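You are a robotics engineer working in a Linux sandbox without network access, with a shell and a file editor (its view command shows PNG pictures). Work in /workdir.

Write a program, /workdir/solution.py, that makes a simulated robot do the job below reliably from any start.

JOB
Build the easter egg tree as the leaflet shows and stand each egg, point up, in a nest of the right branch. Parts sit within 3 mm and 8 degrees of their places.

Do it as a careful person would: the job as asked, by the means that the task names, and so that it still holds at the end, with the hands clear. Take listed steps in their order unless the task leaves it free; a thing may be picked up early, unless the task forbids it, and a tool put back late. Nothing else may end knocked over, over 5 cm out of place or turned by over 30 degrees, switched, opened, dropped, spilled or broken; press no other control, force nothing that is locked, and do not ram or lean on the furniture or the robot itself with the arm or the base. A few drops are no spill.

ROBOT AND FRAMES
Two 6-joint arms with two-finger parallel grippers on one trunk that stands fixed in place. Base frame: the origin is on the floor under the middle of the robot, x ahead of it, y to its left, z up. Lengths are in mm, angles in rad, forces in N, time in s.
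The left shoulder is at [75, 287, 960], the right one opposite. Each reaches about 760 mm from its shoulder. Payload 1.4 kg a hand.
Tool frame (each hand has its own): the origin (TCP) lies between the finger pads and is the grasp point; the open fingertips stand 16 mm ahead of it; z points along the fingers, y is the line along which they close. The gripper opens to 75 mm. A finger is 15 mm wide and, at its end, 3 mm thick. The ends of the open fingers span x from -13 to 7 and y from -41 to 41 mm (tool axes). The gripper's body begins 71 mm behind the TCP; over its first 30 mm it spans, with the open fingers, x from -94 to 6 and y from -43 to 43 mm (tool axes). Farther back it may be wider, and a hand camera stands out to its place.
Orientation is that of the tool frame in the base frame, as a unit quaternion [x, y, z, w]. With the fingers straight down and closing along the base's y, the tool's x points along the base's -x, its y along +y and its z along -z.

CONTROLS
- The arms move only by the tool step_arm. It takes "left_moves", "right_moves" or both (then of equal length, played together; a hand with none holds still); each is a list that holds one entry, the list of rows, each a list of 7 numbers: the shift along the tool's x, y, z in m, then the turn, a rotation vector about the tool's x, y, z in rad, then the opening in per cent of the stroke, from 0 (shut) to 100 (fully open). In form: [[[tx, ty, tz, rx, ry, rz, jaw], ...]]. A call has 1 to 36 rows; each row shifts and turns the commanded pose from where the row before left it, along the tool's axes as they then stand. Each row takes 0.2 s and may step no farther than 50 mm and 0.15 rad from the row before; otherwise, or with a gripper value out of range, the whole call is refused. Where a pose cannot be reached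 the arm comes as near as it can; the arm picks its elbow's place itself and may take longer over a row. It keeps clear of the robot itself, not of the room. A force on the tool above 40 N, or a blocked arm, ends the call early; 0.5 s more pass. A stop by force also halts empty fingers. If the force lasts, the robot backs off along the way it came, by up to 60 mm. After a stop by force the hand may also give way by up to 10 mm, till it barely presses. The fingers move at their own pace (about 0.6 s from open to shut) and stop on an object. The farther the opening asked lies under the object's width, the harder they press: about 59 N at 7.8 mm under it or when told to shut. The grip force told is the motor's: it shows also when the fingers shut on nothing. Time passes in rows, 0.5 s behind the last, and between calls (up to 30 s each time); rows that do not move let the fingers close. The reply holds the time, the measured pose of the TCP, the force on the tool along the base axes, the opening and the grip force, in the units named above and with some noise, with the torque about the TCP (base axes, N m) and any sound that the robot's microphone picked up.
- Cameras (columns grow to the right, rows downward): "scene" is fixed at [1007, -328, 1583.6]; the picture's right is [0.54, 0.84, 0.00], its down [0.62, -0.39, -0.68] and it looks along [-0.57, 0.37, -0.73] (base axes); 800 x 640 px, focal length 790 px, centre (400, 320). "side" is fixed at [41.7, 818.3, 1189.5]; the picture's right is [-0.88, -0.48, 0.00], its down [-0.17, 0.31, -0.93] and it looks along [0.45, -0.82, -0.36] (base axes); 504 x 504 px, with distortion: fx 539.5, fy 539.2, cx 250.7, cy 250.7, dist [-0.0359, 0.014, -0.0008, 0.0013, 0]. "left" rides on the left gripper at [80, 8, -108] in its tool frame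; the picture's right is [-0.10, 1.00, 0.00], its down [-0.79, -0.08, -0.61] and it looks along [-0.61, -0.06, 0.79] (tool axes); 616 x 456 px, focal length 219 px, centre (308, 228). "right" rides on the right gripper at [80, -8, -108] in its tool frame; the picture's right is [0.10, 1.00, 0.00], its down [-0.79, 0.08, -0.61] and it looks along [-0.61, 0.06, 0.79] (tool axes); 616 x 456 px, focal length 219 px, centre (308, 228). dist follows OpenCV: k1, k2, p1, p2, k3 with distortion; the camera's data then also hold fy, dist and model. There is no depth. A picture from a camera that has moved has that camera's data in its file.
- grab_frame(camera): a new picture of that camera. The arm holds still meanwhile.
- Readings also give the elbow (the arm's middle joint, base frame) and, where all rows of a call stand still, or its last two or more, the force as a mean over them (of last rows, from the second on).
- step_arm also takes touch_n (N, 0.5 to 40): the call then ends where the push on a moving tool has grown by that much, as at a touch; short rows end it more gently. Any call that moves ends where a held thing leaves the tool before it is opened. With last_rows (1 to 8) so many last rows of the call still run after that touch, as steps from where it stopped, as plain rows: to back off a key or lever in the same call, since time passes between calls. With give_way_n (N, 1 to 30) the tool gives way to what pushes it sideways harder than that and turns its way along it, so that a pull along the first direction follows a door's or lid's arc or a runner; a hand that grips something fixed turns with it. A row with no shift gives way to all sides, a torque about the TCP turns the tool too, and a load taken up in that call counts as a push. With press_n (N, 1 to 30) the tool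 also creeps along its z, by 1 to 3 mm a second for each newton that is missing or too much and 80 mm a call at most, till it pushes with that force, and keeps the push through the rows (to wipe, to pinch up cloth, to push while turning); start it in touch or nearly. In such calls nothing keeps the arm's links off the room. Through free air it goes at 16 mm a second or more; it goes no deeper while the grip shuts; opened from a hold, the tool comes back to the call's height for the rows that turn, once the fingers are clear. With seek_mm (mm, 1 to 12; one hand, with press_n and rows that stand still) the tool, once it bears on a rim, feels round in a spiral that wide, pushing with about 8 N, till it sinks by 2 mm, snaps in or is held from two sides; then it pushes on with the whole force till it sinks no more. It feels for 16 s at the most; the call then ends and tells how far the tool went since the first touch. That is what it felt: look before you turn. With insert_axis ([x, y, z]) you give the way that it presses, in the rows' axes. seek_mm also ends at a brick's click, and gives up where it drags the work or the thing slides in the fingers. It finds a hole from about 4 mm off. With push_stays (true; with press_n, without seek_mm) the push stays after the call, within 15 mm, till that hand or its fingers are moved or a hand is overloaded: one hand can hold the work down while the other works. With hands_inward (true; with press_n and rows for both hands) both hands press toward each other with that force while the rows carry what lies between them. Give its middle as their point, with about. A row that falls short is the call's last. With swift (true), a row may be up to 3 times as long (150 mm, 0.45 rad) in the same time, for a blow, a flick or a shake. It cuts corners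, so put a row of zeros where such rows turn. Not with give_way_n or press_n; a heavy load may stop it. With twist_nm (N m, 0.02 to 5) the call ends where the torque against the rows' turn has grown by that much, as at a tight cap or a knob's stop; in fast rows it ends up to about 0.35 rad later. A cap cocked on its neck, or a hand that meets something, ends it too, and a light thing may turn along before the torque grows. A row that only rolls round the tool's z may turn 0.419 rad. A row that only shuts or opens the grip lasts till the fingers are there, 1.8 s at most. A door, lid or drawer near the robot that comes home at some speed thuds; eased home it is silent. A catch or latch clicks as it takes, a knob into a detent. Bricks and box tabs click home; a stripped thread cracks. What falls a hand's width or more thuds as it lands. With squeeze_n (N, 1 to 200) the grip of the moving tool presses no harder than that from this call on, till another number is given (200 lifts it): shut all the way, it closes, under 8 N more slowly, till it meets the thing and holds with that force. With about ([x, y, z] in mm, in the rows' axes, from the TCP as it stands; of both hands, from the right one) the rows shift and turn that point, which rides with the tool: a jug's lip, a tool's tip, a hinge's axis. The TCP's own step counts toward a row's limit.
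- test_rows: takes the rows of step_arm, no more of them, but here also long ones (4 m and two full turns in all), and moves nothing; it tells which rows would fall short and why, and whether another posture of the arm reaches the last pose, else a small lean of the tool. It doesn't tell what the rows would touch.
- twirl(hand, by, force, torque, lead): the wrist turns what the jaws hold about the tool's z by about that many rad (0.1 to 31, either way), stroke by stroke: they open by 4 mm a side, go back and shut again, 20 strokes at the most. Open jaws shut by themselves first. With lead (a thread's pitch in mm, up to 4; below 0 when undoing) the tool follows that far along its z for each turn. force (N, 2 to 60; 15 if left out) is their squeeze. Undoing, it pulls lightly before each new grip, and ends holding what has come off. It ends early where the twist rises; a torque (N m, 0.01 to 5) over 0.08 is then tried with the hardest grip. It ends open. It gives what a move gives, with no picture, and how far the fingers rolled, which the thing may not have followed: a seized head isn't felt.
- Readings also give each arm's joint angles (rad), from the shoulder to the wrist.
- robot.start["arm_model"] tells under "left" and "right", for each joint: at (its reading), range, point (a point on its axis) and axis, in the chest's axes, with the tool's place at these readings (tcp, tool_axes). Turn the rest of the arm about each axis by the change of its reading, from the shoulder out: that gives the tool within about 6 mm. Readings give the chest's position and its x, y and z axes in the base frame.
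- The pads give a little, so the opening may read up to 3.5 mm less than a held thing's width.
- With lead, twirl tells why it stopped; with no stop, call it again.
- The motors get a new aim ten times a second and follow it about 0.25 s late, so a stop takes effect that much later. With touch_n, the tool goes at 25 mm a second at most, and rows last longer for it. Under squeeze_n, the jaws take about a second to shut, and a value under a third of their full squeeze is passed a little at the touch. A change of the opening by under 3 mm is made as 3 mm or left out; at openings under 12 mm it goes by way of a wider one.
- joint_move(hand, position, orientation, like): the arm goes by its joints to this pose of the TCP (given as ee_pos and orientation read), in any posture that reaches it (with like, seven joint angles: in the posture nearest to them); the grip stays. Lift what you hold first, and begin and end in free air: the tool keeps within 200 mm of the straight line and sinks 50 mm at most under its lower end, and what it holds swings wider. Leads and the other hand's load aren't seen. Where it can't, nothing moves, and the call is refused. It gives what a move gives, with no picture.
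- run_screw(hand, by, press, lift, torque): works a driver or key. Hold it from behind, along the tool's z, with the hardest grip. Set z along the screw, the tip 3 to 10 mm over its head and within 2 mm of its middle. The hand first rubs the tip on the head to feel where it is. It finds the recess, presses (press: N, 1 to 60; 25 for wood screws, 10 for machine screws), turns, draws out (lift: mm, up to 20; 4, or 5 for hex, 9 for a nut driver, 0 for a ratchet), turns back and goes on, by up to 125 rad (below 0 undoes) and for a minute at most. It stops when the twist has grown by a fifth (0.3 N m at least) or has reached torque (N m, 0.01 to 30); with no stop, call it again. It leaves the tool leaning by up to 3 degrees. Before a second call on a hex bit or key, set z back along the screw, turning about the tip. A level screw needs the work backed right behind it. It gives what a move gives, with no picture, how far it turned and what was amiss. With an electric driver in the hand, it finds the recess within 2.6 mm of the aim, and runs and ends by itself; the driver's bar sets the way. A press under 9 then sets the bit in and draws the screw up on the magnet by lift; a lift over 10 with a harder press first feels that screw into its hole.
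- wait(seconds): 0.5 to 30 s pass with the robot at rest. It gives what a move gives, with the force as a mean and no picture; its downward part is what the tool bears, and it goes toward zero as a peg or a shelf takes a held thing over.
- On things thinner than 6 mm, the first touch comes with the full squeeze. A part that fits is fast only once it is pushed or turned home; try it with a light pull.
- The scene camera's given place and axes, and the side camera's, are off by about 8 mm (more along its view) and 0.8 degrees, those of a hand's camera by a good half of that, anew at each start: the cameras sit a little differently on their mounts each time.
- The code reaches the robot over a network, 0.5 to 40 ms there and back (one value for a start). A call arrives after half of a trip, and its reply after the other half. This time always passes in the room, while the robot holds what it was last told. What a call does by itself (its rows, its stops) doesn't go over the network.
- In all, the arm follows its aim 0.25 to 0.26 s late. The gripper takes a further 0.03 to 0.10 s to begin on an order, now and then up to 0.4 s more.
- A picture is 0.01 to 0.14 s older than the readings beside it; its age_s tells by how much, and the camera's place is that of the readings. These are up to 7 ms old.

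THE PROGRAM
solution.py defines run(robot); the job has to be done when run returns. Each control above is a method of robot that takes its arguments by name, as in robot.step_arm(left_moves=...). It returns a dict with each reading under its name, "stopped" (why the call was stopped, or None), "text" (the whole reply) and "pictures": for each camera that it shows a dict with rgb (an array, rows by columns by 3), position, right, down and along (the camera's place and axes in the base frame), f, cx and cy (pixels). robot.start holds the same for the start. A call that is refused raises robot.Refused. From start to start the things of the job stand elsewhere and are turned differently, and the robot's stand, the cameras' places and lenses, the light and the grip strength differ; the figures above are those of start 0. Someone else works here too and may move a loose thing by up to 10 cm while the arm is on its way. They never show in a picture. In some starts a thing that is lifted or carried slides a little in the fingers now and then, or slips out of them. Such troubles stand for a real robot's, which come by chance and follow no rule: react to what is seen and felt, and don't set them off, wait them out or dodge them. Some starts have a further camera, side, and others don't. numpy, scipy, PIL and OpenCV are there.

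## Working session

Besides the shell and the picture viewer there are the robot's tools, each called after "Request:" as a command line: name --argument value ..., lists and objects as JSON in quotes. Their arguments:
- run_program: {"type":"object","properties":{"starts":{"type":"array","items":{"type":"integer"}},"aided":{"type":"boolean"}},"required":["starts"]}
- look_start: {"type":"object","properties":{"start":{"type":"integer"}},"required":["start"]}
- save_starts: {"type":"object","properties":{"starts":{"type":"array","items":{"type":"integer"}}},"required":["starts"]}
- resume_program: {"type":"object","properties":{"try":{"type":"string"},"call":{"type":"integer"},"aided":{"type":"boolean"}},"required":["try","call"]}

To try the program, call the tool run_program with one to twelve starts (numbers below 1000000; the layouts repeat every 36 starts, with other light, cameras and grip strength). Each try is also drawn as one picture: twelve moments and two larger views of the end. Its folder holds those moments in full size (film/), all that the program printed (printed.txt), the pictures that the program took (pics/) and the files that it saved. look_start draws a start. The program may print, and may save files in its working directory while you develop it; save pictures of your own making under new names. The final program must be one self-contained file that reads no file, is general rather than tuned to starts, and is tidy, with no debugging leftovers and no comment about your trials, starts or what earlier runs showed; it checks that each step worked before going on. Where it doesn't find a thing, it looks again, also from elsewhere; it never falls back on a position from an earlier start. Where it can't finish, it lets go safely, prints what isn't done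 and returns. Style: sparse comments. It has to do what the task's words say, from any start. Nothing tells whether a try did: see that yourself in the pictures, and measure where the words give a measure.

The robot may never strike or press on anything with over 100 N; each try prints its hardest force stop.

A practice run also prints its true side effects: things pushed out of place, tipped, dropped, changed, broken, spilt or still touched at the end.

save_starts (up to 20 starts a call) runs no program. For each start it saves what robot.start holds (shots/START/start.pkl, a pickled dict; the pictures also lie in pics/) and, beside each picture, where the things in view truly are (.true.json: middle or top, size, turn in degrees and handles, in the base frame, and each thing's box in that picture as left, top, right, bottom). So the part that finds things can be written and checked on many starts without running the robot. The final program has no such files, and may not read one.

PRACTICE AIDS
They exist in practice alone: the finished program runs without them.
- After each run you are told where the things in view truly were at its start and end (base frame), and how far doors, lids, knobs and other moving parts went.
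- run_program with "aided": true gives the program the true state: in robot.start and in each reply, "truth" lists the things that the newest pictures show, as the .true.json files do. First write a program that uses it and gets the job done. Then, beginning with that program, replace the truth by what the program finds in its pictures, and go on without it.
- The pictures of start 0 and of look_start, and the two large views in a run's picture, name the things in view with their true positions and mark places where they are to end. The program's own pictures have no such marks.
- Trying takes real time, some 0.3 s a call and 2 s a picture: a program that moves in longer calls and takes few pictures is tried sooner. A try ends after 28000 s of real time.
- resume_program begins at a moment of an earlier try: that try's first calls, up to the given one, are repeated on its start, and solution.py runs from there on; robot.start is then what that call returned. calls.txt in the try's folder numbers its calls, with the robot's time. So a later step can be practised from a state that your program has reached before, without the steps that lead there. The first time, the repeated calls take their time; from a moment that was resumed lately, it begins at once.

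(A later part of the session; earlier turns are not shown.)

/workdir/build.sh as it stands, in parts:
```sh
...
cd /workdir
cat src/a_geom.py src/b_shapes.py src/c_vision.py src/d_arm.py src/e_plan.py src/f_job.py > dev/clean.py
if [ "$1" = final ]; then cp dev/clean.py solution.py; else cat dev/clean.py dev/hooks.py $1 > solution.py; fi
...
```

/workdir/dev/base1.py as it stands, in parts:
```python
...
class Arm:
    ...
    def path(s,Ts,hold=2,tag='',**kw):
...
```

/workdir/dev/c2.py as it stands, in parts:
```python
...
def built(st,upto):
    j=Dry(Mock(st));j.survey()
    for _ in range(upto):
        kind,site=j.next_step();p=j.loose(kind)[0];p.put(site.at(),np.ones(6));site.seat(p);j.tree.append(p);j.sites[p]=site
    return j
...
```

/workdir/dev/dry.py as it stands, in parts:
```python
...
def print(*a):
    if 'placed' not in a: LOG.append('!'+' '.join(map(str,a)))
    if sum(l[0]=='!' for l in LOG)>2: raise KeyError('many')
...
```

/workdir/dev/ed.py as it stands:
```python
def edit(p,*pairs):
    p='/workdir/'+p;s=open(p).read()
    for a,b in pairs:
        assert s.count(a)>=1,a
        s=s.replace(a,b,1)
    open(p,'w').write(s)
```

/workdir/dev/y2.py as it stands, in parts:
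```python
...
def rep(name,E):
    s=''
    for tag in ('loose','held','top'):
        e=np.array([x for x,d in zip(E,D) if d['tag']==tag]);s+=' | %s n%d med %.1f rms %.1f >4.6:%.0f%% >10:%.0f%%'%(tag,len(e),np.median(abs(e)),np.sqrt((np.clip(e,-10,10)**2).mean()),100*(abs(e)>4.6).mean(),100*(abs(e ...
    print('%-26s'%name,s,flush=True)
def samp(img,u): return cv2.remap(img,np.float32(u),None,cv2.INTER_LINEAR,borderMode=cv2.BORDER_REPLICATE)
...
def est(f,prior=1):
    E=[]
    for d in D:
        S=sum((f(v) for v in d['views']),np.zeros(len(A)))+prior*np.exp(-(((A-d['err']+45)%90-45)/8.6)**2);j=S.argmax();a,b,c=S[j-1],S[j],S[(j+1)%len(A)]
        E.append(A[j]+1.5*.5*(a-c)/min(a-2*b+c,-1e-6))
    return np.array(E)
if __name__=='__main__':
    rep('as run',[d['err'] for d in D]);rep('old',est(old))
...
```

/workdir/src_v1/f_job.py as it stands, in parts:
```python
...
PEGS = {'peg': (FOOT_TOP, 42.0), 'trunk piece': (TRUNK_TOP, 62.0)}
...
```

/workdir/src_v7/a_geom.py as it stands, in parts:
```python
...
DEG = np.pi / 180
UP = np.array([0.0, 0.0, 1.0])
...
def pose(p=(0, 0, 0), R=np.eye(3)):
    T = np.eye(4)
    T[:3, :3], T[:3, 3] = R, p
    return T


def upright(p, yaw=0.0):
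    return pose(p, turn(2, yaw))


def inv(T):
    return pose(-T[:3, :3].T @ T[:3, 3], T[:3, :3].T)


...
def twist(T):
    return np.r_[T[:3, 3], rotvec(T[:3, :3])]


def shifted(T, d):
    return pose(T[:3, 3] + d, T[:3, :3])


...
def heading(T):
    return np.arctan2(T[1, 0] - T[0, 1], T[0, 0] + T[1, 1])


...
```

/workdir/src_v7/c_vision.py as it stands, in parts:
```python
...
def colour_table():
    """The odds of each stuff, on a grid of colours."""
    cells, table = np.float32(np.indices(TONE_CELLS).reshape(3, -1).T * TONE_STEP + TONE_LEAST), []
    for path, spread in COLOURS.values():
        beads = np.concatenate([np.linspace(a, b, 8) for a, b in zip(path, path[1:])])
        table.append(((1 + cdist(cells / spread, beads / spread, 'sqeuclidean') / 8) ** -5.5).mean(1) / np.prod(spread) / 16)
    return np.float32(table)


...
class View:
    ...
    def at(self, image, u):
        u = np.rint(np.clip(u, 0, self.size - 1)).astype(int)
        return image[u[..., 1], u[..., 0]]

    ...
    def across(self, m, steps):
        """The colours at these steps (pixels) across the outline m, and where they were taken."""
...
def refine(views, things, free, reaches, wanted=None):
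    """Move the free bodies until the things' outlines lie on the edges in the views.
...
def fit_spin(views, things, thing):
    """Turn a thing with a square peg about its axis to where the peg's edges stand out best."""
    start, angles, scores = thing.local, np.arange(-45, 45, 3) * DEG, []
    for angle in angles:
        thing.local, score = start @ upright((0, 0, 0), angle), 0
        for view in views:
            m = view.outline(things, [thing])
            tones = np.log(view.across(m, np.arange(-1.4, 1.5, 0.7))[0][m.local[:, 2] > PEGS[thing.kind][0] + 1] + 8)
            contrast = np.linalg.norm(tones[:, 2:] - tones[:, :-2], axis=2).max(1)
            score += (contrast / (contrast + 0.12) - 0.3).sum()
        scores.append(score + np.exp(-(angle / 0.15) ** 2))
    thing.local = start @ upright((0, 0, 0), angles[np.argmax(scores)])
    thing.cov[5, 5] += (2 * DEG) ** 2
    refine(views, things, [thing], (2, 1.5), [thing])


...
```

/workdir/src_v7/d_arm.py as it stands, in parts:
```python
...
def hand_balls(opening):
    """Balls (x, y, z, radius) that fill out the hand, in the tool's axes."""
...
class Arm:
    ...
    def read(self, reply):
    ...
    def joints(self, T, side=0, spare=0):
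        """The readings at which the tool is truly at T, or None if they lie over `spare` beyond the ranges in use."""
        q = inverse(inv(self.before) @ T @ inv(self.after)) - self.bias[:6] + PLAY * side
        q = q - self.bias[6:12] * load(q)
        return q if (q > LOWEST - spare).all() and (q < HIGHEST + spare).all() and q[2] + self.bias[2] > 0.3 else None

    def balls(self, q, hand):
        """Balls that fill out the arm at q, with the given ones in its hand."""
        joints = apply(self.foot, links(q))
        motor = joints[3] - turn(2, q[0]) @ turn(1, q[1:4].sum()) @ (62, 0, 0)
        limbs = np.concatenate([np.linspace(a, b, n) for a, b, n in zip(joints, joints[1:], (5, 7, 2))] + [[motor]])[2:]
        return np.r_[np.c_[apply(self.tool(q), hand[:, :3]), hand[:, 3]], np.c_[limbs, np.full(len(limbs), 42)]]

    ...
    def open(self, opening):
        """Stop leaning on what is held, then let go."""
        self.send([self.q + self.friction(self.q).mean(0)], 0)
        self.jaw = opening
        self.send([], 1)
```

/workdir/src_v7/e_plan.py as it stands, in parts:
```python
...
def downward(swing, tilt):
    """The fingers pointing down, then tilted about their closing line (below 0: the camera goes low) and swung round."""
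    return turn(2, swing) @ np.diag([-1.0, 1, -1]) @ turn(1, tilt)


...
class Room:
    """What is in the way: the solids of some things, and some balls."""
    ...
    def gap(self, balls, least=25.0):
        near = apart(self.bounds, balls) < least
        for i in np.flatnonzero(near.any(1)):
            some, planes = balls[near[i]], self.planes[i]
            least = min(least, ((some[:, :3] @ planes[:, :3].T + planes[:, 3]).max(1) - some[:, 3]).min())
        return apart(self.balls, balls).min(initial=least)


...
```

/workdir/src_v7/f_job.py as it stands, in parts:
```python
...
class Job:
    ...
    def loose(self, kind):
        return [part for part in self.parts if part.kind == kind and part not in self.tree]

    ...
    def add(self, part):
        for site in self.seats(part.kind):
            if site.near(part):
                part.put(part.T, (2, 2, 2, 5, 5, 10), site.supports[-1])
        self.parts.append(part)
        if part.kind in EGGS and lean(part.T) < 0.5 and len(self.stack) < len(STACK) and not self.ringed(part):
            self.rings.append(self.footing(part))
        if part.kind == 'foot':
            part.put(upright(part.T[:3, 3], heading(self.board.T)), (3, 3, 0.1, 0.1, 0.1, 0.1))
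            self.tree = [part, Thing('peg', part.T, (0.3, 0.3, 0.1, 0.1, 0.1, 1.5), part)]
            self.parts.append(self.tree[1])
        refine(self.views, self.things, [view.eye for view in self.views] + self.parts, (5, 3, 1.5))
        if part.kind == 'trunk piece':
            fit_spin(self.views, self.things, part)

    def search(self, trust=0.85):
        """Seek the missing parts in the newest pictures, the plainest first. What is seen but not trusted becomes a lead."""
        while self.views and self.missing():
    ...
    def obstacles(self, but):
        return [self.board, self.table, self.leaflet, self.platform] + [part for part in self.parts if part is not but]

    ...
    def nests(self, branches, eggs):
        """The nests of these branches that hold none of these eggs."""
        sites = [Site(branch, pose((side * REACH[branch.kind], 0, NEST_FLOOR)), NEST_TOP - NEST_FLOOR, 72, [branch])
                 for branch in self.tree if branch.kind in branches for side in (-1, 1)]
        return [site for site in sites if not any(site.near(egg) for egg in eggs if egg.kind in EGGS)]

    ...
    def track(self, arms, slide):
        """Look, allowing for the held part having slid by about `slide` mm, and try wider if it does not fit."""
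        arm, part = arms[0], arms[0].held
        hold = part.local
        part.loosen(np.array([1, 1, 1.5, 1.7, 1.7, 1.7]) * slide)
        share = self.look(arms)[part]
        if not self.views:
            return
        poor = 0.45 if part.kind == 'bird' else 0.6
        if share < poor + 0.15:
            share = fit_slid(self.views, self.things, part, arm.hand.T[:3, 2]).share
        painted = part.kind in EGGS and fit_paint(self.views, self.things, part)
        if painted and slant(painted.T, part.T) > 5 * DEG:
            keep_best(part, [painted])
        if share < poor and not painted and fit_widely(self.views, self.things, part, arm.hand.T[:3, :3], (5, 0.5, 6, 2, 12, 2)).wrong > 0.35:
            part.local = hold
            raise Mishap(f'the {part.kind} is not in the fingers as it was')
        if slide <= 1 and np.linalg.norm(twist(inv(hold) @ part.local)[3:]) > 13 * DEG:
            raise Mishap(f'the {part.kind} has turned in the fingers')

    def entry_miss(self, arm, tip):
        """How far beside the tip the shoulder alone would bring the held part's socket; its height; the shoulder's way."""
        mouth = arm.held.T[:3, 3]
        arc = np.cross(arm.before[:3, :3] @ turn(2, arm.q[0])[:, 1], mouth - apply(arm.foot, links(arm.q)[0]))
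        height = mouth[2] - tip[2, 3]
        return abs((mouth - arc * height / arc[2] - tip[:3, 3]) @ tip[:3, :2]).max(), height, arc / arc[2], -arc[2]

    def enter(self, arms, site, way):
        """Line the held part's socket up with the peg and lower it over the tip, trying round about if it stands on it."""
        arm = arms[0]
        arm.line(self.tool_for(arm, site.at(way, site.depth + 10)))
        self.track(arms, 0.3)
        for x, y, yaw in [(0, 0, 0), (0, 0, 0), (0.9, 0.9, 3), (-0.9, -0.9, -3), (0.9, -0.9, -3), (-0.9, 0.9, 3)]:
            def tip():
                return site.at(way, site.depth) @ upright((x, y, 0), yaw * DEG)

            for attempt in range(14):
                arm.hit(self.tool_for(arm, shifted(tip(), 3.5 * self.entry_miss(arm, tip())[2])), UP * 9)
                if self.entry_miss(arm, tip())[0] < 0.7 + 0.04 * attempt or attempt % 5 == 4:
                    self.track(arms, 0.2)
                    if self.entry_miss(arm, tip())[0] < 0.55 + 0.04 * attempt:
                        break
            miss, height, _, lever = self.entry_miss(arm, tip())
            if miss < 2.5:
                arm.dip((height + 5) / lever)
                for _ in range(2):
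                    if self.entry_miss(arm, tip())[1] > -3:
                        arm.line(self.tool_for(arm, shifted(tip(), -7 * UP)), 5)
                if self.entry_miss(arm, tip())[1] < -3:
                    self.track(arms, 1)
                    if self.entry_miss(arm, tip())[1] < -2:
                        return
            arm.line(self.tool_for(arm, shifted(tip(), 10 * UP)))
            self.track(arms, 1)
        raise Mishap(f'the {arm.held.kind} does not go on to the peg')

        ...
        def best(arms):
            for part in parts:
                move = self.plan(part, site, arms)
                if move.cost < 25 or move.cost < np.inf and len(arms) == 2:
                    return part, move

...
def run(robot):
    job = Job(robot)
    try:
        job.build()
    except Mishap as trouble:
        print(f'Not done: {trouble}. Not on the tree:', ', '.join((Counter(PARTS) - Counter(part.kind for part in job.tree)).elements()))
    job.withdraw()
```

View /workdir/dev/a.png

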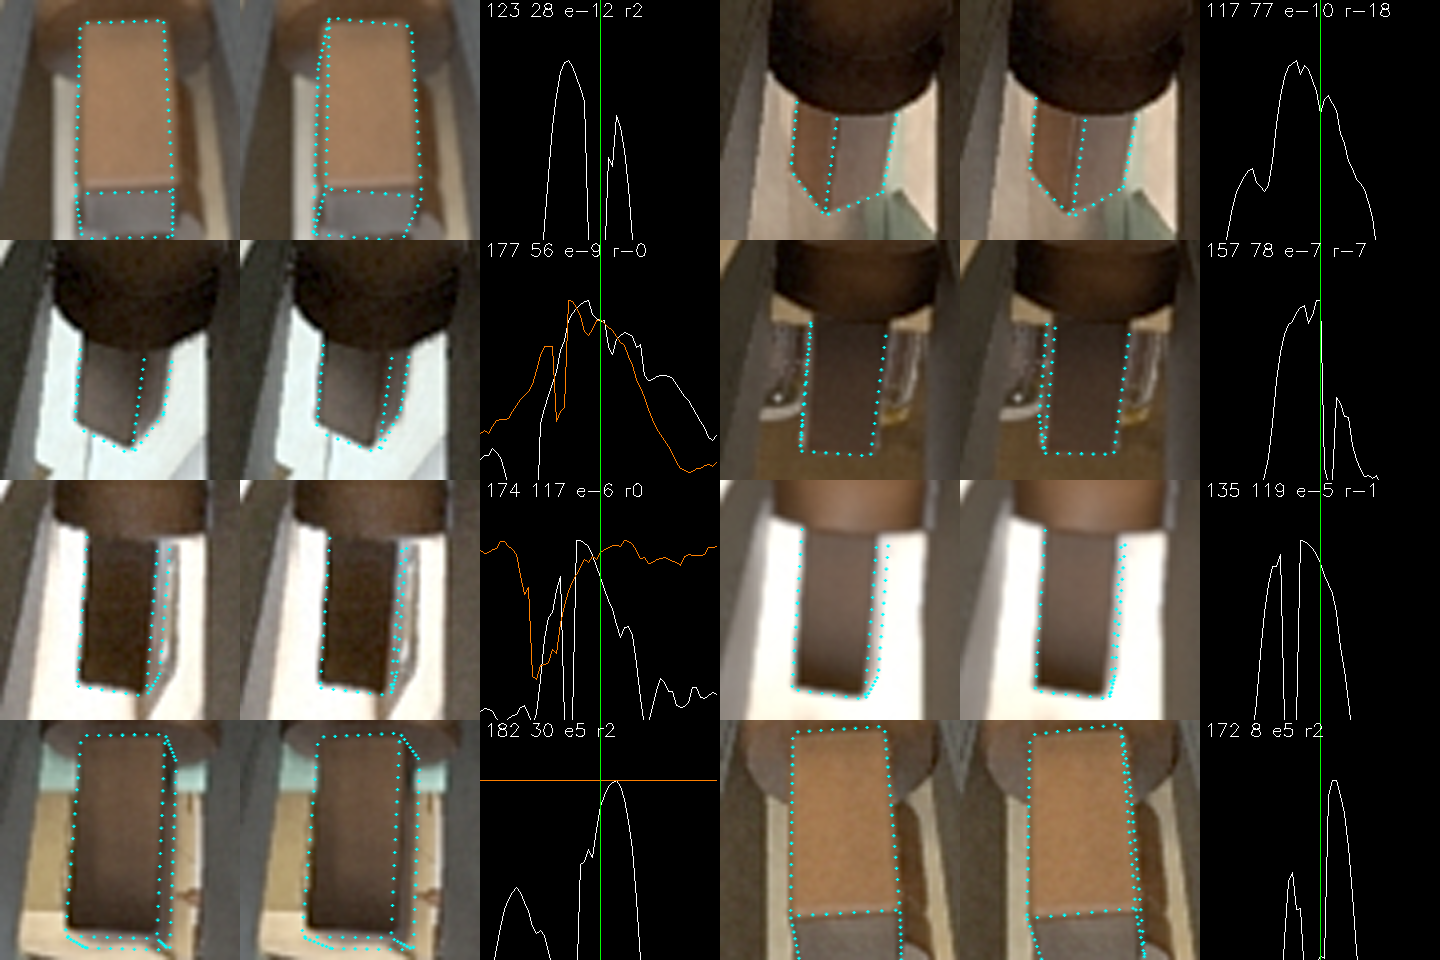

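```bash
cd /workdir; export OMP_NUM_THREADS=1; cat > dev/y3.py <<'E'
exec(open('/workdir/dev/y2.py').read().split("if __name__")[0])
from scipy.spatial.distance import cdist
def quad(v,pre=.7,kap=2.,k0=.12,off=.3,sh=.5,pen=0.,base=35,dl=(.25,),ws=1.,w=.8,L=1,topw=1,dd=2.5,mean=0):
    t=np.log(cv2.GaussianBlur(np.float32(v['rgb']),(0,0),pre)+8)
    sft=np.mgrid[-sh:sh+.01:.5,-sh:sh+.01:.5].reshape(2,-1).T;S=[]
    for u,n,l,o,sd in v['ms']:
        k=l[:,2]>base
        if not k.any(): S.append(0);continue
        u,n,o,l=u[k],n[k],o[k],l[k];b=(n@[[0,1],[-1,0]])[:,None];best=[]
        wt=np.where(o==0,1,ws)[:,None]*np.where(l[:,2]>61.9,topw,1)[:,None]
        if dd: wt=wt*2/(np.exp(-.5*cdist(u,u,'sqeuclidean')/dd**2)*(n@n.T)**2).sum(1)[:,None]
        for d in dl:
            p=(u-d*o[:,None]*n*219/v['far'])[:,None]+sft
            f=lambda s:sum(samp(t,p+s*n[:,None]+j*b) for j in range(-L,L+1))/(2*L+1)
            a,m,c=f(-w),f(0),f(w)
            step=np.linalg.norm(c-a,axis=2);ridge=np.maximum((2*m-f(-1.6*w)-f(1.6*w)).mean(2),0)*(o==0)[:,None]*1.73
            e=np.hypot(step,kap*ridge)
            best.append((((e/(e+k0)-off)*wt).sum(0)*(60/(wt.sum()+20) if mean else 1)-pen*(sft**2).sum(1)).max())
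        S.append(max(best))
    return np.array(S)
if __name__=='__main__':
    for kw in eval(sys.argv[1]):
        rep(str(kw),est(lambda v:quad(v,**kw)))
E
python3 dev/y3.py "[dict(dd=0),dict(),dict(dd=0,mean=1),dict(mean=1),dict(off=.15)]" > /tmp/o1 & python3 dev/y3.py "[dict(dd=3.5),dict(off=.45),dict(sh=0),dict(sh=1),dict(k0=.25,off=.2)]" > /tmp/o2; wait; cat /tmp/o1 /tmp/o2
```

```text
{'dd': 0}                   | loose n210 med 1.2 rms 2.7 >4.6:9% >10:2% | held n224 med 1.1 rms 2.3 >4.6:8% >10:0% | top n486 med 1.0 rms 2.1 >4.6:3% >10:1%
{}                          | loose n210 med 1.4 rms 3.2 >4.6:12% >10:3% | held n224 med 1.3 rms 3.2 >4.6:17% >10:2% | top n486 med 1.1 rms 2.2 >4.6:5% >10:1%
{'dd': 0, 'mean': 1}        | loose n210 med 1.2 rms 2.1 >4.6:5% >10:0% | held n224 med 1.0 rms 2.5 >4.6:10% >10:1% | top n486 med 1.0 rms 2.2 >4.6:4% >10:2%
{'mean': 1}                 | loose n210 med 1.2 rms 2.2 >4.6:6% >10:0% | held n224 med 1.0 rms 2.3 >4.6:7% >10:0% | top n486 med 1.1 rms 2.3 >4.6:5% >10:2%
{'off': 0.15}               | loose n210 med 1.4 rms 3.5 >4.6:16% >10:5% | held n224 med 1.4 rms 3.5 >4.6:20% >10:2% | top n486 med 1.1 rms 2.5 >4.6:6% >10:2%
{'dd': 3.5}                 | loose n210 med 1.3 rms 2.9 >4.6:10% >10:1% | held n224 med 1.3 rms 3.1 >4.6:16% >10:1% | top n486 med 1.0 rms 1.9 >4.6:3% >10:1%
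{'off': 0.45}               | loose n210 med 1.2 rms 2.6 >4.6:9% >10:0% | held n224 med 1.2 rms 2.9 >4.6:13% >10:1% | top n486 med 1.0 rms 2.0 >4.6:3% >10:1%
{'sh': 0}                   | loose n210 med 1.4 rms 2.9 >4.6:11% >10:1% | held n224 med 1.4 rms 3.0 >4.6:14% >10:1% | top n486 med 1.1 rms 2.2 >4.6:4% >10:1%
{'sh': 1}                   | loose n210 med 1.4 rms 3.2 >4.6:13% >10:3% | held n224 med 1.3 rms 3.3 >4.6:18% >10:3% | top n486 med 1.0 rms 2.4 >4.6:6% >10:2%
{'k0': 0.25, 'off': 0.2}    | loose n210 med 1.2 rms 2.7 >4.6:9% >10:1% | held n224 med 1.3 rms 2.9 >4.6:14% >10:1% | top n486 med 1.0 rms 2.0 >4.6:4% >10:1%
```

```bash
cd /workdir; export OMP_NUM_THREADS=1; cat > dev/y5.py <<'E'
import sys
exec(open('/workdir/dev/y3.py').read().rsplit("if __name__",1)[0])
D=[d for d in D if d['tag']!='top']
G={}
for d in D: G.setdefault((d['run'],d['stage']),[]).append(d)
def st(e): e=np.array(e);return 'n%d rms %.2f >4.6:%d max %.0f'%(len(e),np.sqrt((e**2).mean()),(abs(e)>4.6).sum(),abs(e).max())
for kw in eval(sys.argv[1]):
    for d in D: d['S']=sum((quad(v,**kw) for v in d['views']),np.zeros(len(A)))
    one=[];allv=[];run=[];lo=[];two=[]
    for g in G.values():
        h=[d for d in g if d['tag']=='held'];l=[d for d in g if d['tag']=='loose']
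        if len(h)<2 or not l: continue
        pk=lambda S:A[S.argmax()]
        one.append(pk(h[1]['S']));allv.append(pk(sum(d['S'] for d in l[:2]+h[:2])));run.append(h[-1]['err']);lo.append(h[0]['err']);two.append((h[0]['err']+pk(h[1]['S']+2*np.exp(-((A-h[0]['err'])/8.6)**2)))/2)
    print(kw,'\n  run',st(run),'| at pick',st(lo),'| one',st(one),'| sum',st(allv),'| avg',st(two),flush=True)
E
python3 dev/y5.py "[dict(dd=0,mean=1,sh=0,dl=(0,)),dict(dd=0,mean=1,sh=0),dict(dd=0,mean=1),dict(mean=1)]" > /tmp/o1 & python3 dev/y5.py "[dict(dd=0,mean=1,sh=0,off=.15),dict(dd=0,mean=1,sh=0,off=0),dict(dd=0,mean=1,sh=0,kap=3),dict(dd=0,mean=1,sh=0,base=33),dict(dd=0,mean=1,sh=0,k0=.25,off=.15)]" > /tmp/o2; wait; cat /tmp/o1 /tmp/o2
```

```text
{'dd': 0, 'mean': 1, 'sh': 0, 'dl': (0,)} 
  run n80 rms 3.34 >4.6:8 max 18 | at pick n80 rms 3.02 >4.6:5 max 18 | one n80 rms 3.11 >4.6:6 max 10 | sum n80 rms 1.97 >4.6:1 max 6 | avg n80 rms 1.93 >4.6:2 max 7
{'dd': 0, 'mean': 1, 'sh': 0} 
  run n80 rms 3.34 >4.6:8 max 18 | at pick n80 rms 3.02 >4.6:5 max 18 | one n80 rms 2.82 >4.6:4 max 8 | sum n80 rms 2.30 >4.6:2 max 6 | avg n80 rms 1.94 >4.6:2 max 7
{'dd': 0, 'mean': 1} 
  run n80 rms 3.34 >4.6:8 max 18 | at pick n80 rms 3.02 >4.6:5 max 18 | one n80 rms 3.37 >4.6:8 max 12 | sum n80 rms 2.16 >4.6:2 max 6 | avg n80 rms 2.11 >4.6:2 max 8
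{'mean': 1} 
  run n80 rms 3.34 >4.6:8 max 18 | at pick n80 rms 3.02 >4.6:5 max 18 | one n80 rms 2.69 >4.6:4 max 8 | sum n80 rms 2.38 >4.6:2 max 6 | avg n80 rms 2.21 >4.6:3 max 9
{'dd': 0, 'mean': 1, 'sh': 0, 'off': 0.15} 
  run n80 rms 3.34 >4.6:8 max 18 | at pick n80 rms 3.02 >4.6:5 max 18 | one n80 rms 3.28 >4.6:6 max 14 | sum n80 rms 2.32 >4.6:2 max 6 | avg n80 rms 2.01 >4.6:2 max 7
{'dd': 0, 'mean': 1, 'sh': 0, 'off': 0} 
  run n80 rms 3.34 >4.6:8 max 18 | at pick n80 rms 3.02 >4.6:5 max 18 | one n80 rms 3.42 >4.6:6 max 14 | sum n80 rms 2.29 >4.6:2 max 6 | avg n80 rms 2.17 >4.6:3 max 7
{'dd': 0, 'mean': 1, 'sh': 0, 'kap': 3} 
  run n80 rms 3.34 >4.6:8 max 18 | at pick n80 rms 3.02 >4.6:5 max 18 | one n80 rms 3.31 >4.6:4 max 14 | sum n80 rms 2.46 >4.6:3 max 6 | avg n80 rms 1.94 >4.6:2 max 7
{'dd': 0, 'mean': 1, 'sh': 0, 'base': 33} 
  run n80 rms 3.34 >4.6:8 max 18 | at pick n80 rms 3.02 >4.6:5 max 18 | one n80 rms 3.47 >4.6:6 max 14 | sum n80 rms 2.13 >4.6:2 max 6 | avg n80 rms 2.03 >4.6:2 max 7
{'dd': 0, 'mean': 1, 'sh': 0, 'k0': 0.25, 'off': 0.15} 
  run n80 rms 3.34 >4.6:8 max 18 | at pick n80 rms 3.02 >4.6:5 max 18 | one n80 rms 2.38 >4.6:0 max 4 | sum n80 rms 2.04 >4.6:1 max 6 | avg n80 rms 1.86 >4.6:2 max 7
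```

```bash
cd /workdir; export OMP_NUM_THREADS=1; cat dev/ed.py; cat > /tmp/e.py <<'E'
import sys;sys.path.insert(0,'/workdir/dev')
from ed import edit
edit('src/c_vision.py',('''    """Turn a thing with a square peg about its axis to where the peg's edges stand out best."""
    start, angles, scores = thing.local, np.arange(-45, 45, 3) * DEG, []
''','''    """Turn a thing with a square peg about its axis toward where the peg's edges stand out best, as steps or as glints."""
    start, angles, scores = thing.local, np.arange(-45, 45, 1.5) * DEG, []
'''),('''            tones = np.log(view.across(m, np.arange(-1.4, 1.5, 0.7))[0][m.local[:, 2] > PEGS[thing.kind][0] + 1] + 8)
            contrast = np.linalg.norm(tones[:, 2:] - tones[:, :-2], axis=2).max(1)
            score += (contrast / (contrast + 0.12) - 0.3).sum()
        scores.append(score + np.exp(-(angle / 0.15) ** 2))
    thing.local = start @ upright((0, 0, 0), angles[np.argmax(scores)])
    thing.cov[5, 5] += (2 * DEG) ** 2
    refine(views, things, [thing], (2, 1.5), [thing])
''','''            on_peg, m.u = m.local[:, 2] > PEGS[thing.kind][0] + 1, m.u - 0.4 * m.outward[:, None] * m.n
            a, b, c, d, e = np.log(view.across(m, np.array([-1.3, -0.8, 0, 0.8, 1.3]))[0] + 8).transpose(1, 0, 2)
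            contrast = np.hypot(np.linalg.norm(d - b, axis=1), 3.5 * np.maximum((2 * c - a - e).mean(1), 0) * (m.outward == 0))[on_peg]
            score += (contrast / (contrast + 0.25) - 0.15).sum() / (len(contrast) + 20)
        scores.append(score + 0.02 * np.exp(-(angle / 0.15) ** 2))
    angle = angles[np.argmax(scores)]
    thing.local = start @ upright((0, 0, 0), angle * (0.6 if abs(angle) < 0.15 else 1))
    thing.cov[5, 5] += (2 * DEG) ** 2
'''))
edit('src/f_job.py',('''        if slide <= 1 and np.linalg.norm(twist(inv(hold) @ part.local)[3:]) > 13 * DEG:
''','''        if part.kind == 'trunk piece':
            # Glints along its peg would draw the fit round its axis.
            part.local = part.local @ upright((0, 0, 0), heading(inv(part.local) @ hold))
        if slide <= 1 and np.linalg.norm(twist(inv(hold) @ part.local)[3:]) > 13 * DEG:
'''),('''        for x, y, yaw in [(0, 0, 0), (0, 0, 0), (0.9, 0.9, 3), (-0.9, -0.9, -3), (0.9, -0.9, -3), (-0.9, 0.9, 3)]:
''','''        for x, y, yaw in [(0, 0, 0), (0, 0, 0), (0, 0, 4.5), (0, 0, -4.5), (1, 1, 0), (-1, -1, 0), (1, -1, 0), (-1, 1, 0), (0, 0, 9), (0, 0, -9)]:
'''),('''                    if self.entry_miss(arm, tip())[1] < -2:
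                        return
''','''                    if self.entry_miss(arm, tip())[1] < -2:
                        arm.held.local = arm.held.local @ upright((0, 0, 0), -yaw * DEG * (arm.held.kind == 'trunk piece'))
                        return
'''))
E
python3 /tmp/e.py; cat dev/c2.py; cat dev/x1.py | head -30
```

```text
def edit(p,*pairs):
    p='/workdir/'+p;s=open(p).read()
    for a,b in pairs:
        assert s.count(a)>=1,a
        s=s.replace(a,b,1)
    open(p,'w').write(s)
import sys,os
sys.argv=[sys.argv[0]]+sys.argv[1:]
src=open('/workdir/dev/dry.py').read().split("if __name__")[0];exec(src)
import builtins;P=builtins.print
def built(st,upto):
    j=Dry(Mock(st));j.survey()
    for _ in range(upto):
        kind,site=j.next_step();p=j.loose(kind)[0];p.put(site.at(),np.ones(6));site.seat(p);j.tree.append(p);j.sites[p]=site
    return j
if __name__=='__main__':
    LOG=[];j=built(int(sys.argv[1]),9)
    site=max(j.nests(['middle branch'],[]),key=lambda s:s.at()[0,3]);egg=j.loose('blue egg')[0];rate=j.rater(egg,site.supports)
    for arm in j.arms[:1] if site.at()[1,3]>0 else j.arms[1:]:
        sw=list(range(-120,121,10)) 
        P('tilt',*['%4d'%s for s in sw if s*arm.sign>-20])
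        for tilt in range(-90,50,5):
            row=[]
            for s in sw:
                if s*arm.sign<=-20: continue
                R=downward((s+180*(tilt>0))*DEG,tilt*DEG);T=pose(site.at()[:3,3]+UP*24.5-R[:,2]*(3 if abs(tilt)>50 else 7),R)
                c=rate(arm,T,52,site.lift);row.append('%4.0f'%c if c<np.inf else '   .' if arm.joints(shifted(T,UP*site.lift),0,.035) is None or arm.joints(T,0,.035) is None else '   x')
            P('%4d'%tilt,*row)
# per insertion: dips, time, estimate errors at the look before each dip
exec(open('/workdir/dev/u1.py').read().split("if __name__")[0])
import re,glob
for r in sorted(glob.glob('/workdir/runs/%s_*'%sys.argv[1])):
    run=r.split('/')[-1];SN,TR=load(run);k=None;cur=[];t0=0;out=[]
    for l in open(r+'/log.txt'):
        m=re.match(r'\[(\d+) (\d+)s\] +(\S+)',l)
        if not m: continue
        t=int(m[2])
        if m[3].startswith('look#'): k=int(m[3][5:])
        if m[3]=='grip': t0=t;cur=[]
        if m[3]=='dip':
            st=SN[k]['after'];W=worlds(st);B=st['bodies'];tr=(TR.get(st['pic']) or [])+(TR.get(st['pic']-1) or [])
            h=next(x['held'] for x in st['arms'] if x['held'] is not None);top=[i for i in st['tree'] if B[i][0] in ('peg','trunk piece')][-1]
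            kt='foot' if B[top][0]=='peg' else B[top][0]
            ch,ct=bbc(B[h][0],W[h]),(apply(W[top],UP*21) if kt=='foot' else bbc(kt,W[top]));th,tt=true_of(tr,B[h][0],ch),true_of(tr,kt,ct)
            if not th or not tt: cur.append('?');continue
            e=(ch-ct)-(np.array(th['centre'])-tt['centre'])
            cur.append('(%.1f %.1f %.1f y%d t%d)'%(*e,wrap((th['yaw']-tt['yaw'])*DEG,np.pi/2)/DEG,th['tilt']))
        if m[3]=='PUT' and cur or 'not go on' in l:
            out.append('  %s %ds n%d %s'%(l.split()[3][:5] if m[3]=='PUT' else 'FAIL',t-t0,len(cur),' '.join(cur[:3]+cur[3:][-1:])));cur=[];t0=t
    print(run[-7:],'; '.join(o.split('(')[0].strip() for o in out))
    for o in out:
        if ' n1 ' not in o: print('     ',o)
```

```bash
cd /workdir; export OMP_NUM_THREADS=1; cat dev/dry.py; cat > dev/c5.py <<'E'
exec(open('/workdir/dev/c2.py').read().split("if __name__=='__main__':\n    LOG")[0])
LOG=[];j=built(int(sys.argv[1]),9)
site=max(j.nests(['middle branch'],[]),key=lambda s:s.at()[0,3]);egg=j.loose('blue egg')[0];arm=j.arms[0] if site.at()[1,3]>0 else j.arms[1]
P(site.at()[:3,3],site.lift)
obs=[t for t in j.obstacles(egg)];rooms=[Room([t]) for t in obs]
sw=list(range(-120,-19,10));P('tilt',*['%12d'%s for s in sw])
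for tilt in range(-90,-15,5):
    row=[]
    for s in sw:
        R=downward(s*arm.sign*-1*DEG,tilt*DEG);T=pose(site.at()[:3,3]+UP*24.5-R[:,2]*(3 if abs(tilt)>50 else 7),R)
        qs=[arm.joints(shifted(T,UP*u),0,.055) for u in (0,15,site.lift)]
        if qs[0] is None or qs[1] is None: row.append('%12s'%'.');continue
        b=np.concatenate([arm.balls(q,hand_balls(52)) for q in qs if q is not None]);g=[r.gap(b) if t is not site.base else 25 for r,t in zip(rooms,obs)];i=np.argmin(g)
        gg=[rooms[i].gap(x[None]) for x in b];k=np.argmin(gg)%len(arm.balls(qs[0],hand_balls(52)));hb=hand_balls(52)
        part='arm' if k>=len(hb) else 'f' if hb[k,3]<5 else 'cam' if hb[k,0]>20 else 'b'
        row.append('%12s'%('%s-%s%.0f%s e%.1f'%(''.join(w[0] for w in obs[i].kind.split()),part[0],g[i],'!'*(qs[2] is None),qs[1][2])))
    P('%4d'%tilt,*row)
E
python3 dev/c5.py 18 2>&1 | tail -18;  DX=-15 python3 dev/c5.py 18 2>&1 | tail -18
```

```text
# kinematic dry run with perfect sight
import sys,os,pickle,json,glob,time
os.makedirs('/tmp/dry%d'%os.getpid(),exist_ok=True);os.chdir('/tmp/dry%d'%os.getpid())
exec(compile(open(os.environ.get('SRC','/workdir/dev/clean.py')).read(),'/workdir/dev/clean.py','exec'))
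np.set_printoptions(precision=1,suppress=True,linewidth=200)
def kind_of(n): return n.replace(' easter','').replace('pale work ','').replace('egg tree ','').replace('wooden ','')
def true_pose(o):
    k=kind_of(o['name']);c=np.array(o['centre'])
    if o['tilt']<5: return upright([c[0],c[1],752],0 if k=='board' else (o['yaw']+90*(k=='bird'))*DEG)
    R=turn(2,o['yaw']*DEG)@(turn(1,np.pi/2)@turn(2,.3) if k!='bird' else turn(0,99*DEG))
    if k=='trunk piece' and c[1]>-200 and c[0]<400 and R[0,2]>0: R=turn(2,np.pi)@R
    P=np.concatenate([s.points for s in SHAPES[k]])@R.T
    if FLIP: R=turn(2,FLIP*DEG)@R;P=P@turn(2,FLIP*DEG).T
    t=c-(P.min(0)+P.max(0))/2;t[2]=(740 if c[2]<760 else 752)-P[:,2].min()
    return pose(t,R)
class Mock:
    class Refused(Exception): pass
    def __init__(s,st):
        s.start=pickle.load(open(f'/workdir/shots/{st}/start.pkl','rb'));tr={}
        for f in glob.glob(f'/workdir/shots/{st}/pics/*.true.json'):
            for o in json.load(open(f))['things']: tr[tuple(o['centre'])]=o
        s.tr=list(tr.values());s.t=0;s.calls=0;s.pics=0
class Dry(Job):
    def survey(s):
        for o in s.robot.tr:
            k=kind_of(o['name'])
            if k=='board': s.board.local=true_pose(o)
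            elif k in SHAPES: s.parts.append(Thing(k,true_pose(o),np.ones(6)))
        f=s.loose('foot')[0];s.tree=[f,Thing('peg',upright(f.T[:3,3]),np.ones(6),f)];s.parts.append(s.tree[1])
        for a in s.arms: a.bias[12]=float(os.environ.get('DX',0));a.predict();a.follow([a.home]);a.doubt*=0.01
    def look(s,arms):
        s.robot.pics+=len(arms);return {t:1 for t in s.things}
    def plan(s,part,site,f):
        m=Job.plan(s,part,site,f);m.goal=site;return m
    def review(s,*a):
        s.parts+=GONE;GONE.clear();s.leads=[]
    def forget(s,p):
        T=p.T;Job.forget(s,p);p.local=T;GONE.append(p)
    def pick(s,part,m,site,least):
        W[0]=m.grasp.width
        if VERB or m.cost>12: LOG.append('%s %s c%.0f%s t%.0f%s'%(part.kind.split()[0],m.arm.name[0],m.cost,'*'*(m.site is not m.goal),np.arcsin(m.grasp.T[2,0])/DEG,' rough'*m.grasp.rough))
        N[0]+=1
        Job.pick(s,part,m,site,least)
    def inspect(s):
        Job.inspect(s)
        if os.environ.get('SQ'):
            for b in s.stack[1::2]:
                t=s.robot.t;s.square(b);LOG.append('sq%.0f'%(s.robot.t-t))
    def relieve(s):
        a=s.steadier
        if a: LOG.append('PAIR' if not s.wants_steadying(s.sites[s.tree[-1]]) else 'SINGLE')
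        Job.relieve(s)
    def watch(s,arm,t,*a,**k):
        o=Job.watch(s,arm,t,*a,**k);d=np.linalg.norm(arm.eye.T[:3,3]-t)
        if not o or d>300: LOG.append('watch %s %.0f'%(o,d))
        return o
def fit_spin(*a): pass
Job.views=[]
Dry.search=lambda s,*a:None
FLIP=float(os.environ.get('FLIP',0));GONE=[];W=[0];N=[0];VERB=os.environ.get('V')
def send(s,aims,rest,**o):
    n=0
    for aim in aims:
        w=twist(inv(forward(s.q))@forward(aim));n+=int(max(np.linalg.norm(w[:3])/48,np.linalg.norm(w[3:])/.145))+1
        s.q=np.clip(s.q,aim-s.friction(aim)[1],aim-s.friction(aim)[0])
    s.robot.t+=.2*(n+rest)+.5;s.robot.calls+=1
    s.opening=s.jaw if s.jaw else W[0];s.predict()
Arm.send=send
def print(*a):
    if 'placed' not in a: LOG.append('!'+' '.join(map(str,a)))
    if sum(l[0]=='!' for l in LOG)>2: raise KeyError('many')
if __name__=='__main__':
  for st in map(int,sys.argv[1:]):
    LOG=[];GONE.clear();N[0]=0;t0=time.time();rb=Mock(st);j=Dry(rb)
    try: j.build();j.withdraw()
    except (Mishap,KeyError) as e: LOG.append('FAIL '+str(e))
    sys.stdout.write('%d: picks %d sim %.0fs pics %d cpu %.0fs | %s\n'%(st,N[0],rb.t,rb.pics,time.time()-t0,' | '.join(LOG)));sys.stdout.flush()
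[625.  110.  863.7] 25.6
tilt         -120         -110         -100          -90          -80          -70          -60          -50          -40          -30          -20
 -90            .            .            .            .  sb-f-2 e1.3  sb-b-7 e1.5 lb-c-18 e1.7 sb-b-21 e1.8 lb-c-22 e1.9 sb-b-21 e2.0 sb-b-21 e2.0
 -85            .            .            .            .  sb-f-2 e1.3  sb-b-7 e1.5 re-c-21 e1.7 re-c-25 e1.8 lb-c-18 e1.9 sb-b-15 e1.9  b-b-17 e2.0
 -80            .            .            .            .  sb-f-2 e1.2  sb-b-7 e1.4 re-c-25 e1.6 re-c-31 e1.7 lb-c-17 e1.8 sb-b-16 e1.9  b-b-17 e1.9
 -75            .            .            .            .  sb-f-2 e1.0  sb-b-7 e1.4 re-c-26 e1.6 re-c-35 e1.7 re-c-15 e1.8  b-b-16 e1.8  b-b-17 e1.9
 -70            .            .            .            .  sb-f-1 e0.9  sb-b-7 e1.3 re-c-25 e1.5 re-c-34 e1.6 re-c-14 e1.7  b-b-16 e1.8  b-b-17 e1.8
 -65            .            .            .            .  sb-f-1 e0.7  sb-b-6 e1.1 re-c-19 e1.4 re-c-26 e1.5 sb-c-13 e1.6  b-b-16 e1.7  b-b-15 e1.7
 -60            .            .            .            .   sb-f0 e0.5  sb-b-0 e1.0 re-c-11 e1.3 re-c-15 e1.4  b-b-12 e1.5  b-b-15 e1.6  b-b-15 e1.6
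 -55            .            .            .            .            .   b-f-0 e0.9   b-f-3 e1.1   b-f-7 e1.3  sb-c-8 e1.4  b-b-15 e1.5  b-b-18 e1.5
 -50            .            .            .            .            .   b-f-2 e0.7   b-f-5 e1.0   b-f-6 e1.2  b-b-10 e1.3  b-b-14 e1.3  b-b-15 e1.4
 -45            .            .            .            .            .            .   b-f-3 e0.8   b-f-8 e1.0   b-b-8 e1.1  b-b-16 e1.2  b-b-10 e1.2
 -40            .            .            .            .            .            .  b-f-3! e0.5   b-f-7 e0.8   b-b-9 e0.9  b-b-11 e1.0   b-b-8 e1.0
 -35            .            .            .            .            .            .            .            .   b-b-6 e0.6   b-b-6 e0.7   b-b-1 e0.7
 -30            .            .            .            .            .            .            .            .            .            .            .
 -25            .            .            .            .            .            .            .            .            .            .            .
 -20            .            .            .            .            .            .            .            .            .            .            .
[625.  110.  863.7] 25.6
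tilt         -120         -110         -100          -90          -80          -70          -60          -50          -40          -30          -20
 -90            .            .            .            .  sb-f-2 e1.2  sb-b-7 e1.4 lb-c-18 e1.6 sb-b-21 e1.7 lb-c-22 e1.8 sb-b-21 e1.9 sb-b-21 e1.9
 -85            .            .            .            .  sb-f-2 e1.1  sb-b-7 e1.4 re-c-21 e1.6 re-c-25 e1.7 lb-c-18 e1.8 sb-a-15 e1.9  b-b-17 e1.9
 -80            .            .            .            .  sb-f-2 e1.0  sb-b-7 e1.3 re-c-25 e1.5 re-c-31 e1.7 lb-c-17 e1.8 sb-b-16 e1.8  b-b-17 e1.8
 -75            .            .            .            .  sb-f-2 e0.9  sb-b-7 e1.2 re-c-26 e1.5 re-c-35 e1.6 re-c-15 e1.7  b-b-16 e1.8  b-b-17 e1.8
 -70            .            .            .            .  sb-f-1 e0.7  sb-b-7 e1.1 re-c-25 e1.4 re-c-34 e1.5 re-c-14 e1.6  b-b-16 e1.7  b-b-17 e1.7
 -65            .            .            .            .            .  sb-b-6 e1.0 re-c-19 e1.3 re-c-26 e1.4 sb-c-13 e1.5  b-b-16 e1.6  b-b-15 e1.6
 -60            .            .            .            .            .  sb-b-0 e0.9 re-c-11 e1.1 re-c-15 e1.3  b-b-12 e1.4  b-b-15 e1.5  b-b-15 e1.5
 -55            .            .            .            .            .   b-f-0 e0.7   b-f-3 e1.0   b-f-7 e1.2  sb-c-8 e1.3  b-b-15 e1.4  b-b-18 e1.4
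 -50            .            .            .            .            .            .   b-f-5 e0.8   b-f-6 e1.0  b-b-10 e1.2  b-b-14 e1.2  b-b-15 e1.3
 -45            .            .            .            .            .            .   b-f-3 e0.6   b-f-8 e0.8   b-b-8 e1.0  b-b-16 e1.1  b-b-10 e1.1
 -40            .            .            .            .            .            .            .  b-b-6! e0.5   b-b-9 e0.7  b-b-11 e0.8   b-b-8 e0.9
 -35            .            .            .            .            .            .            .            .            .            .  b-b-1! e0.4
 -30            .            .            .            .            .            .            .            .            .            .            .
 -25            .            .            .            .            .            .            .            .            .            .            .
 -20            .            .            .            .            .            .            .            .            .            .            .
```

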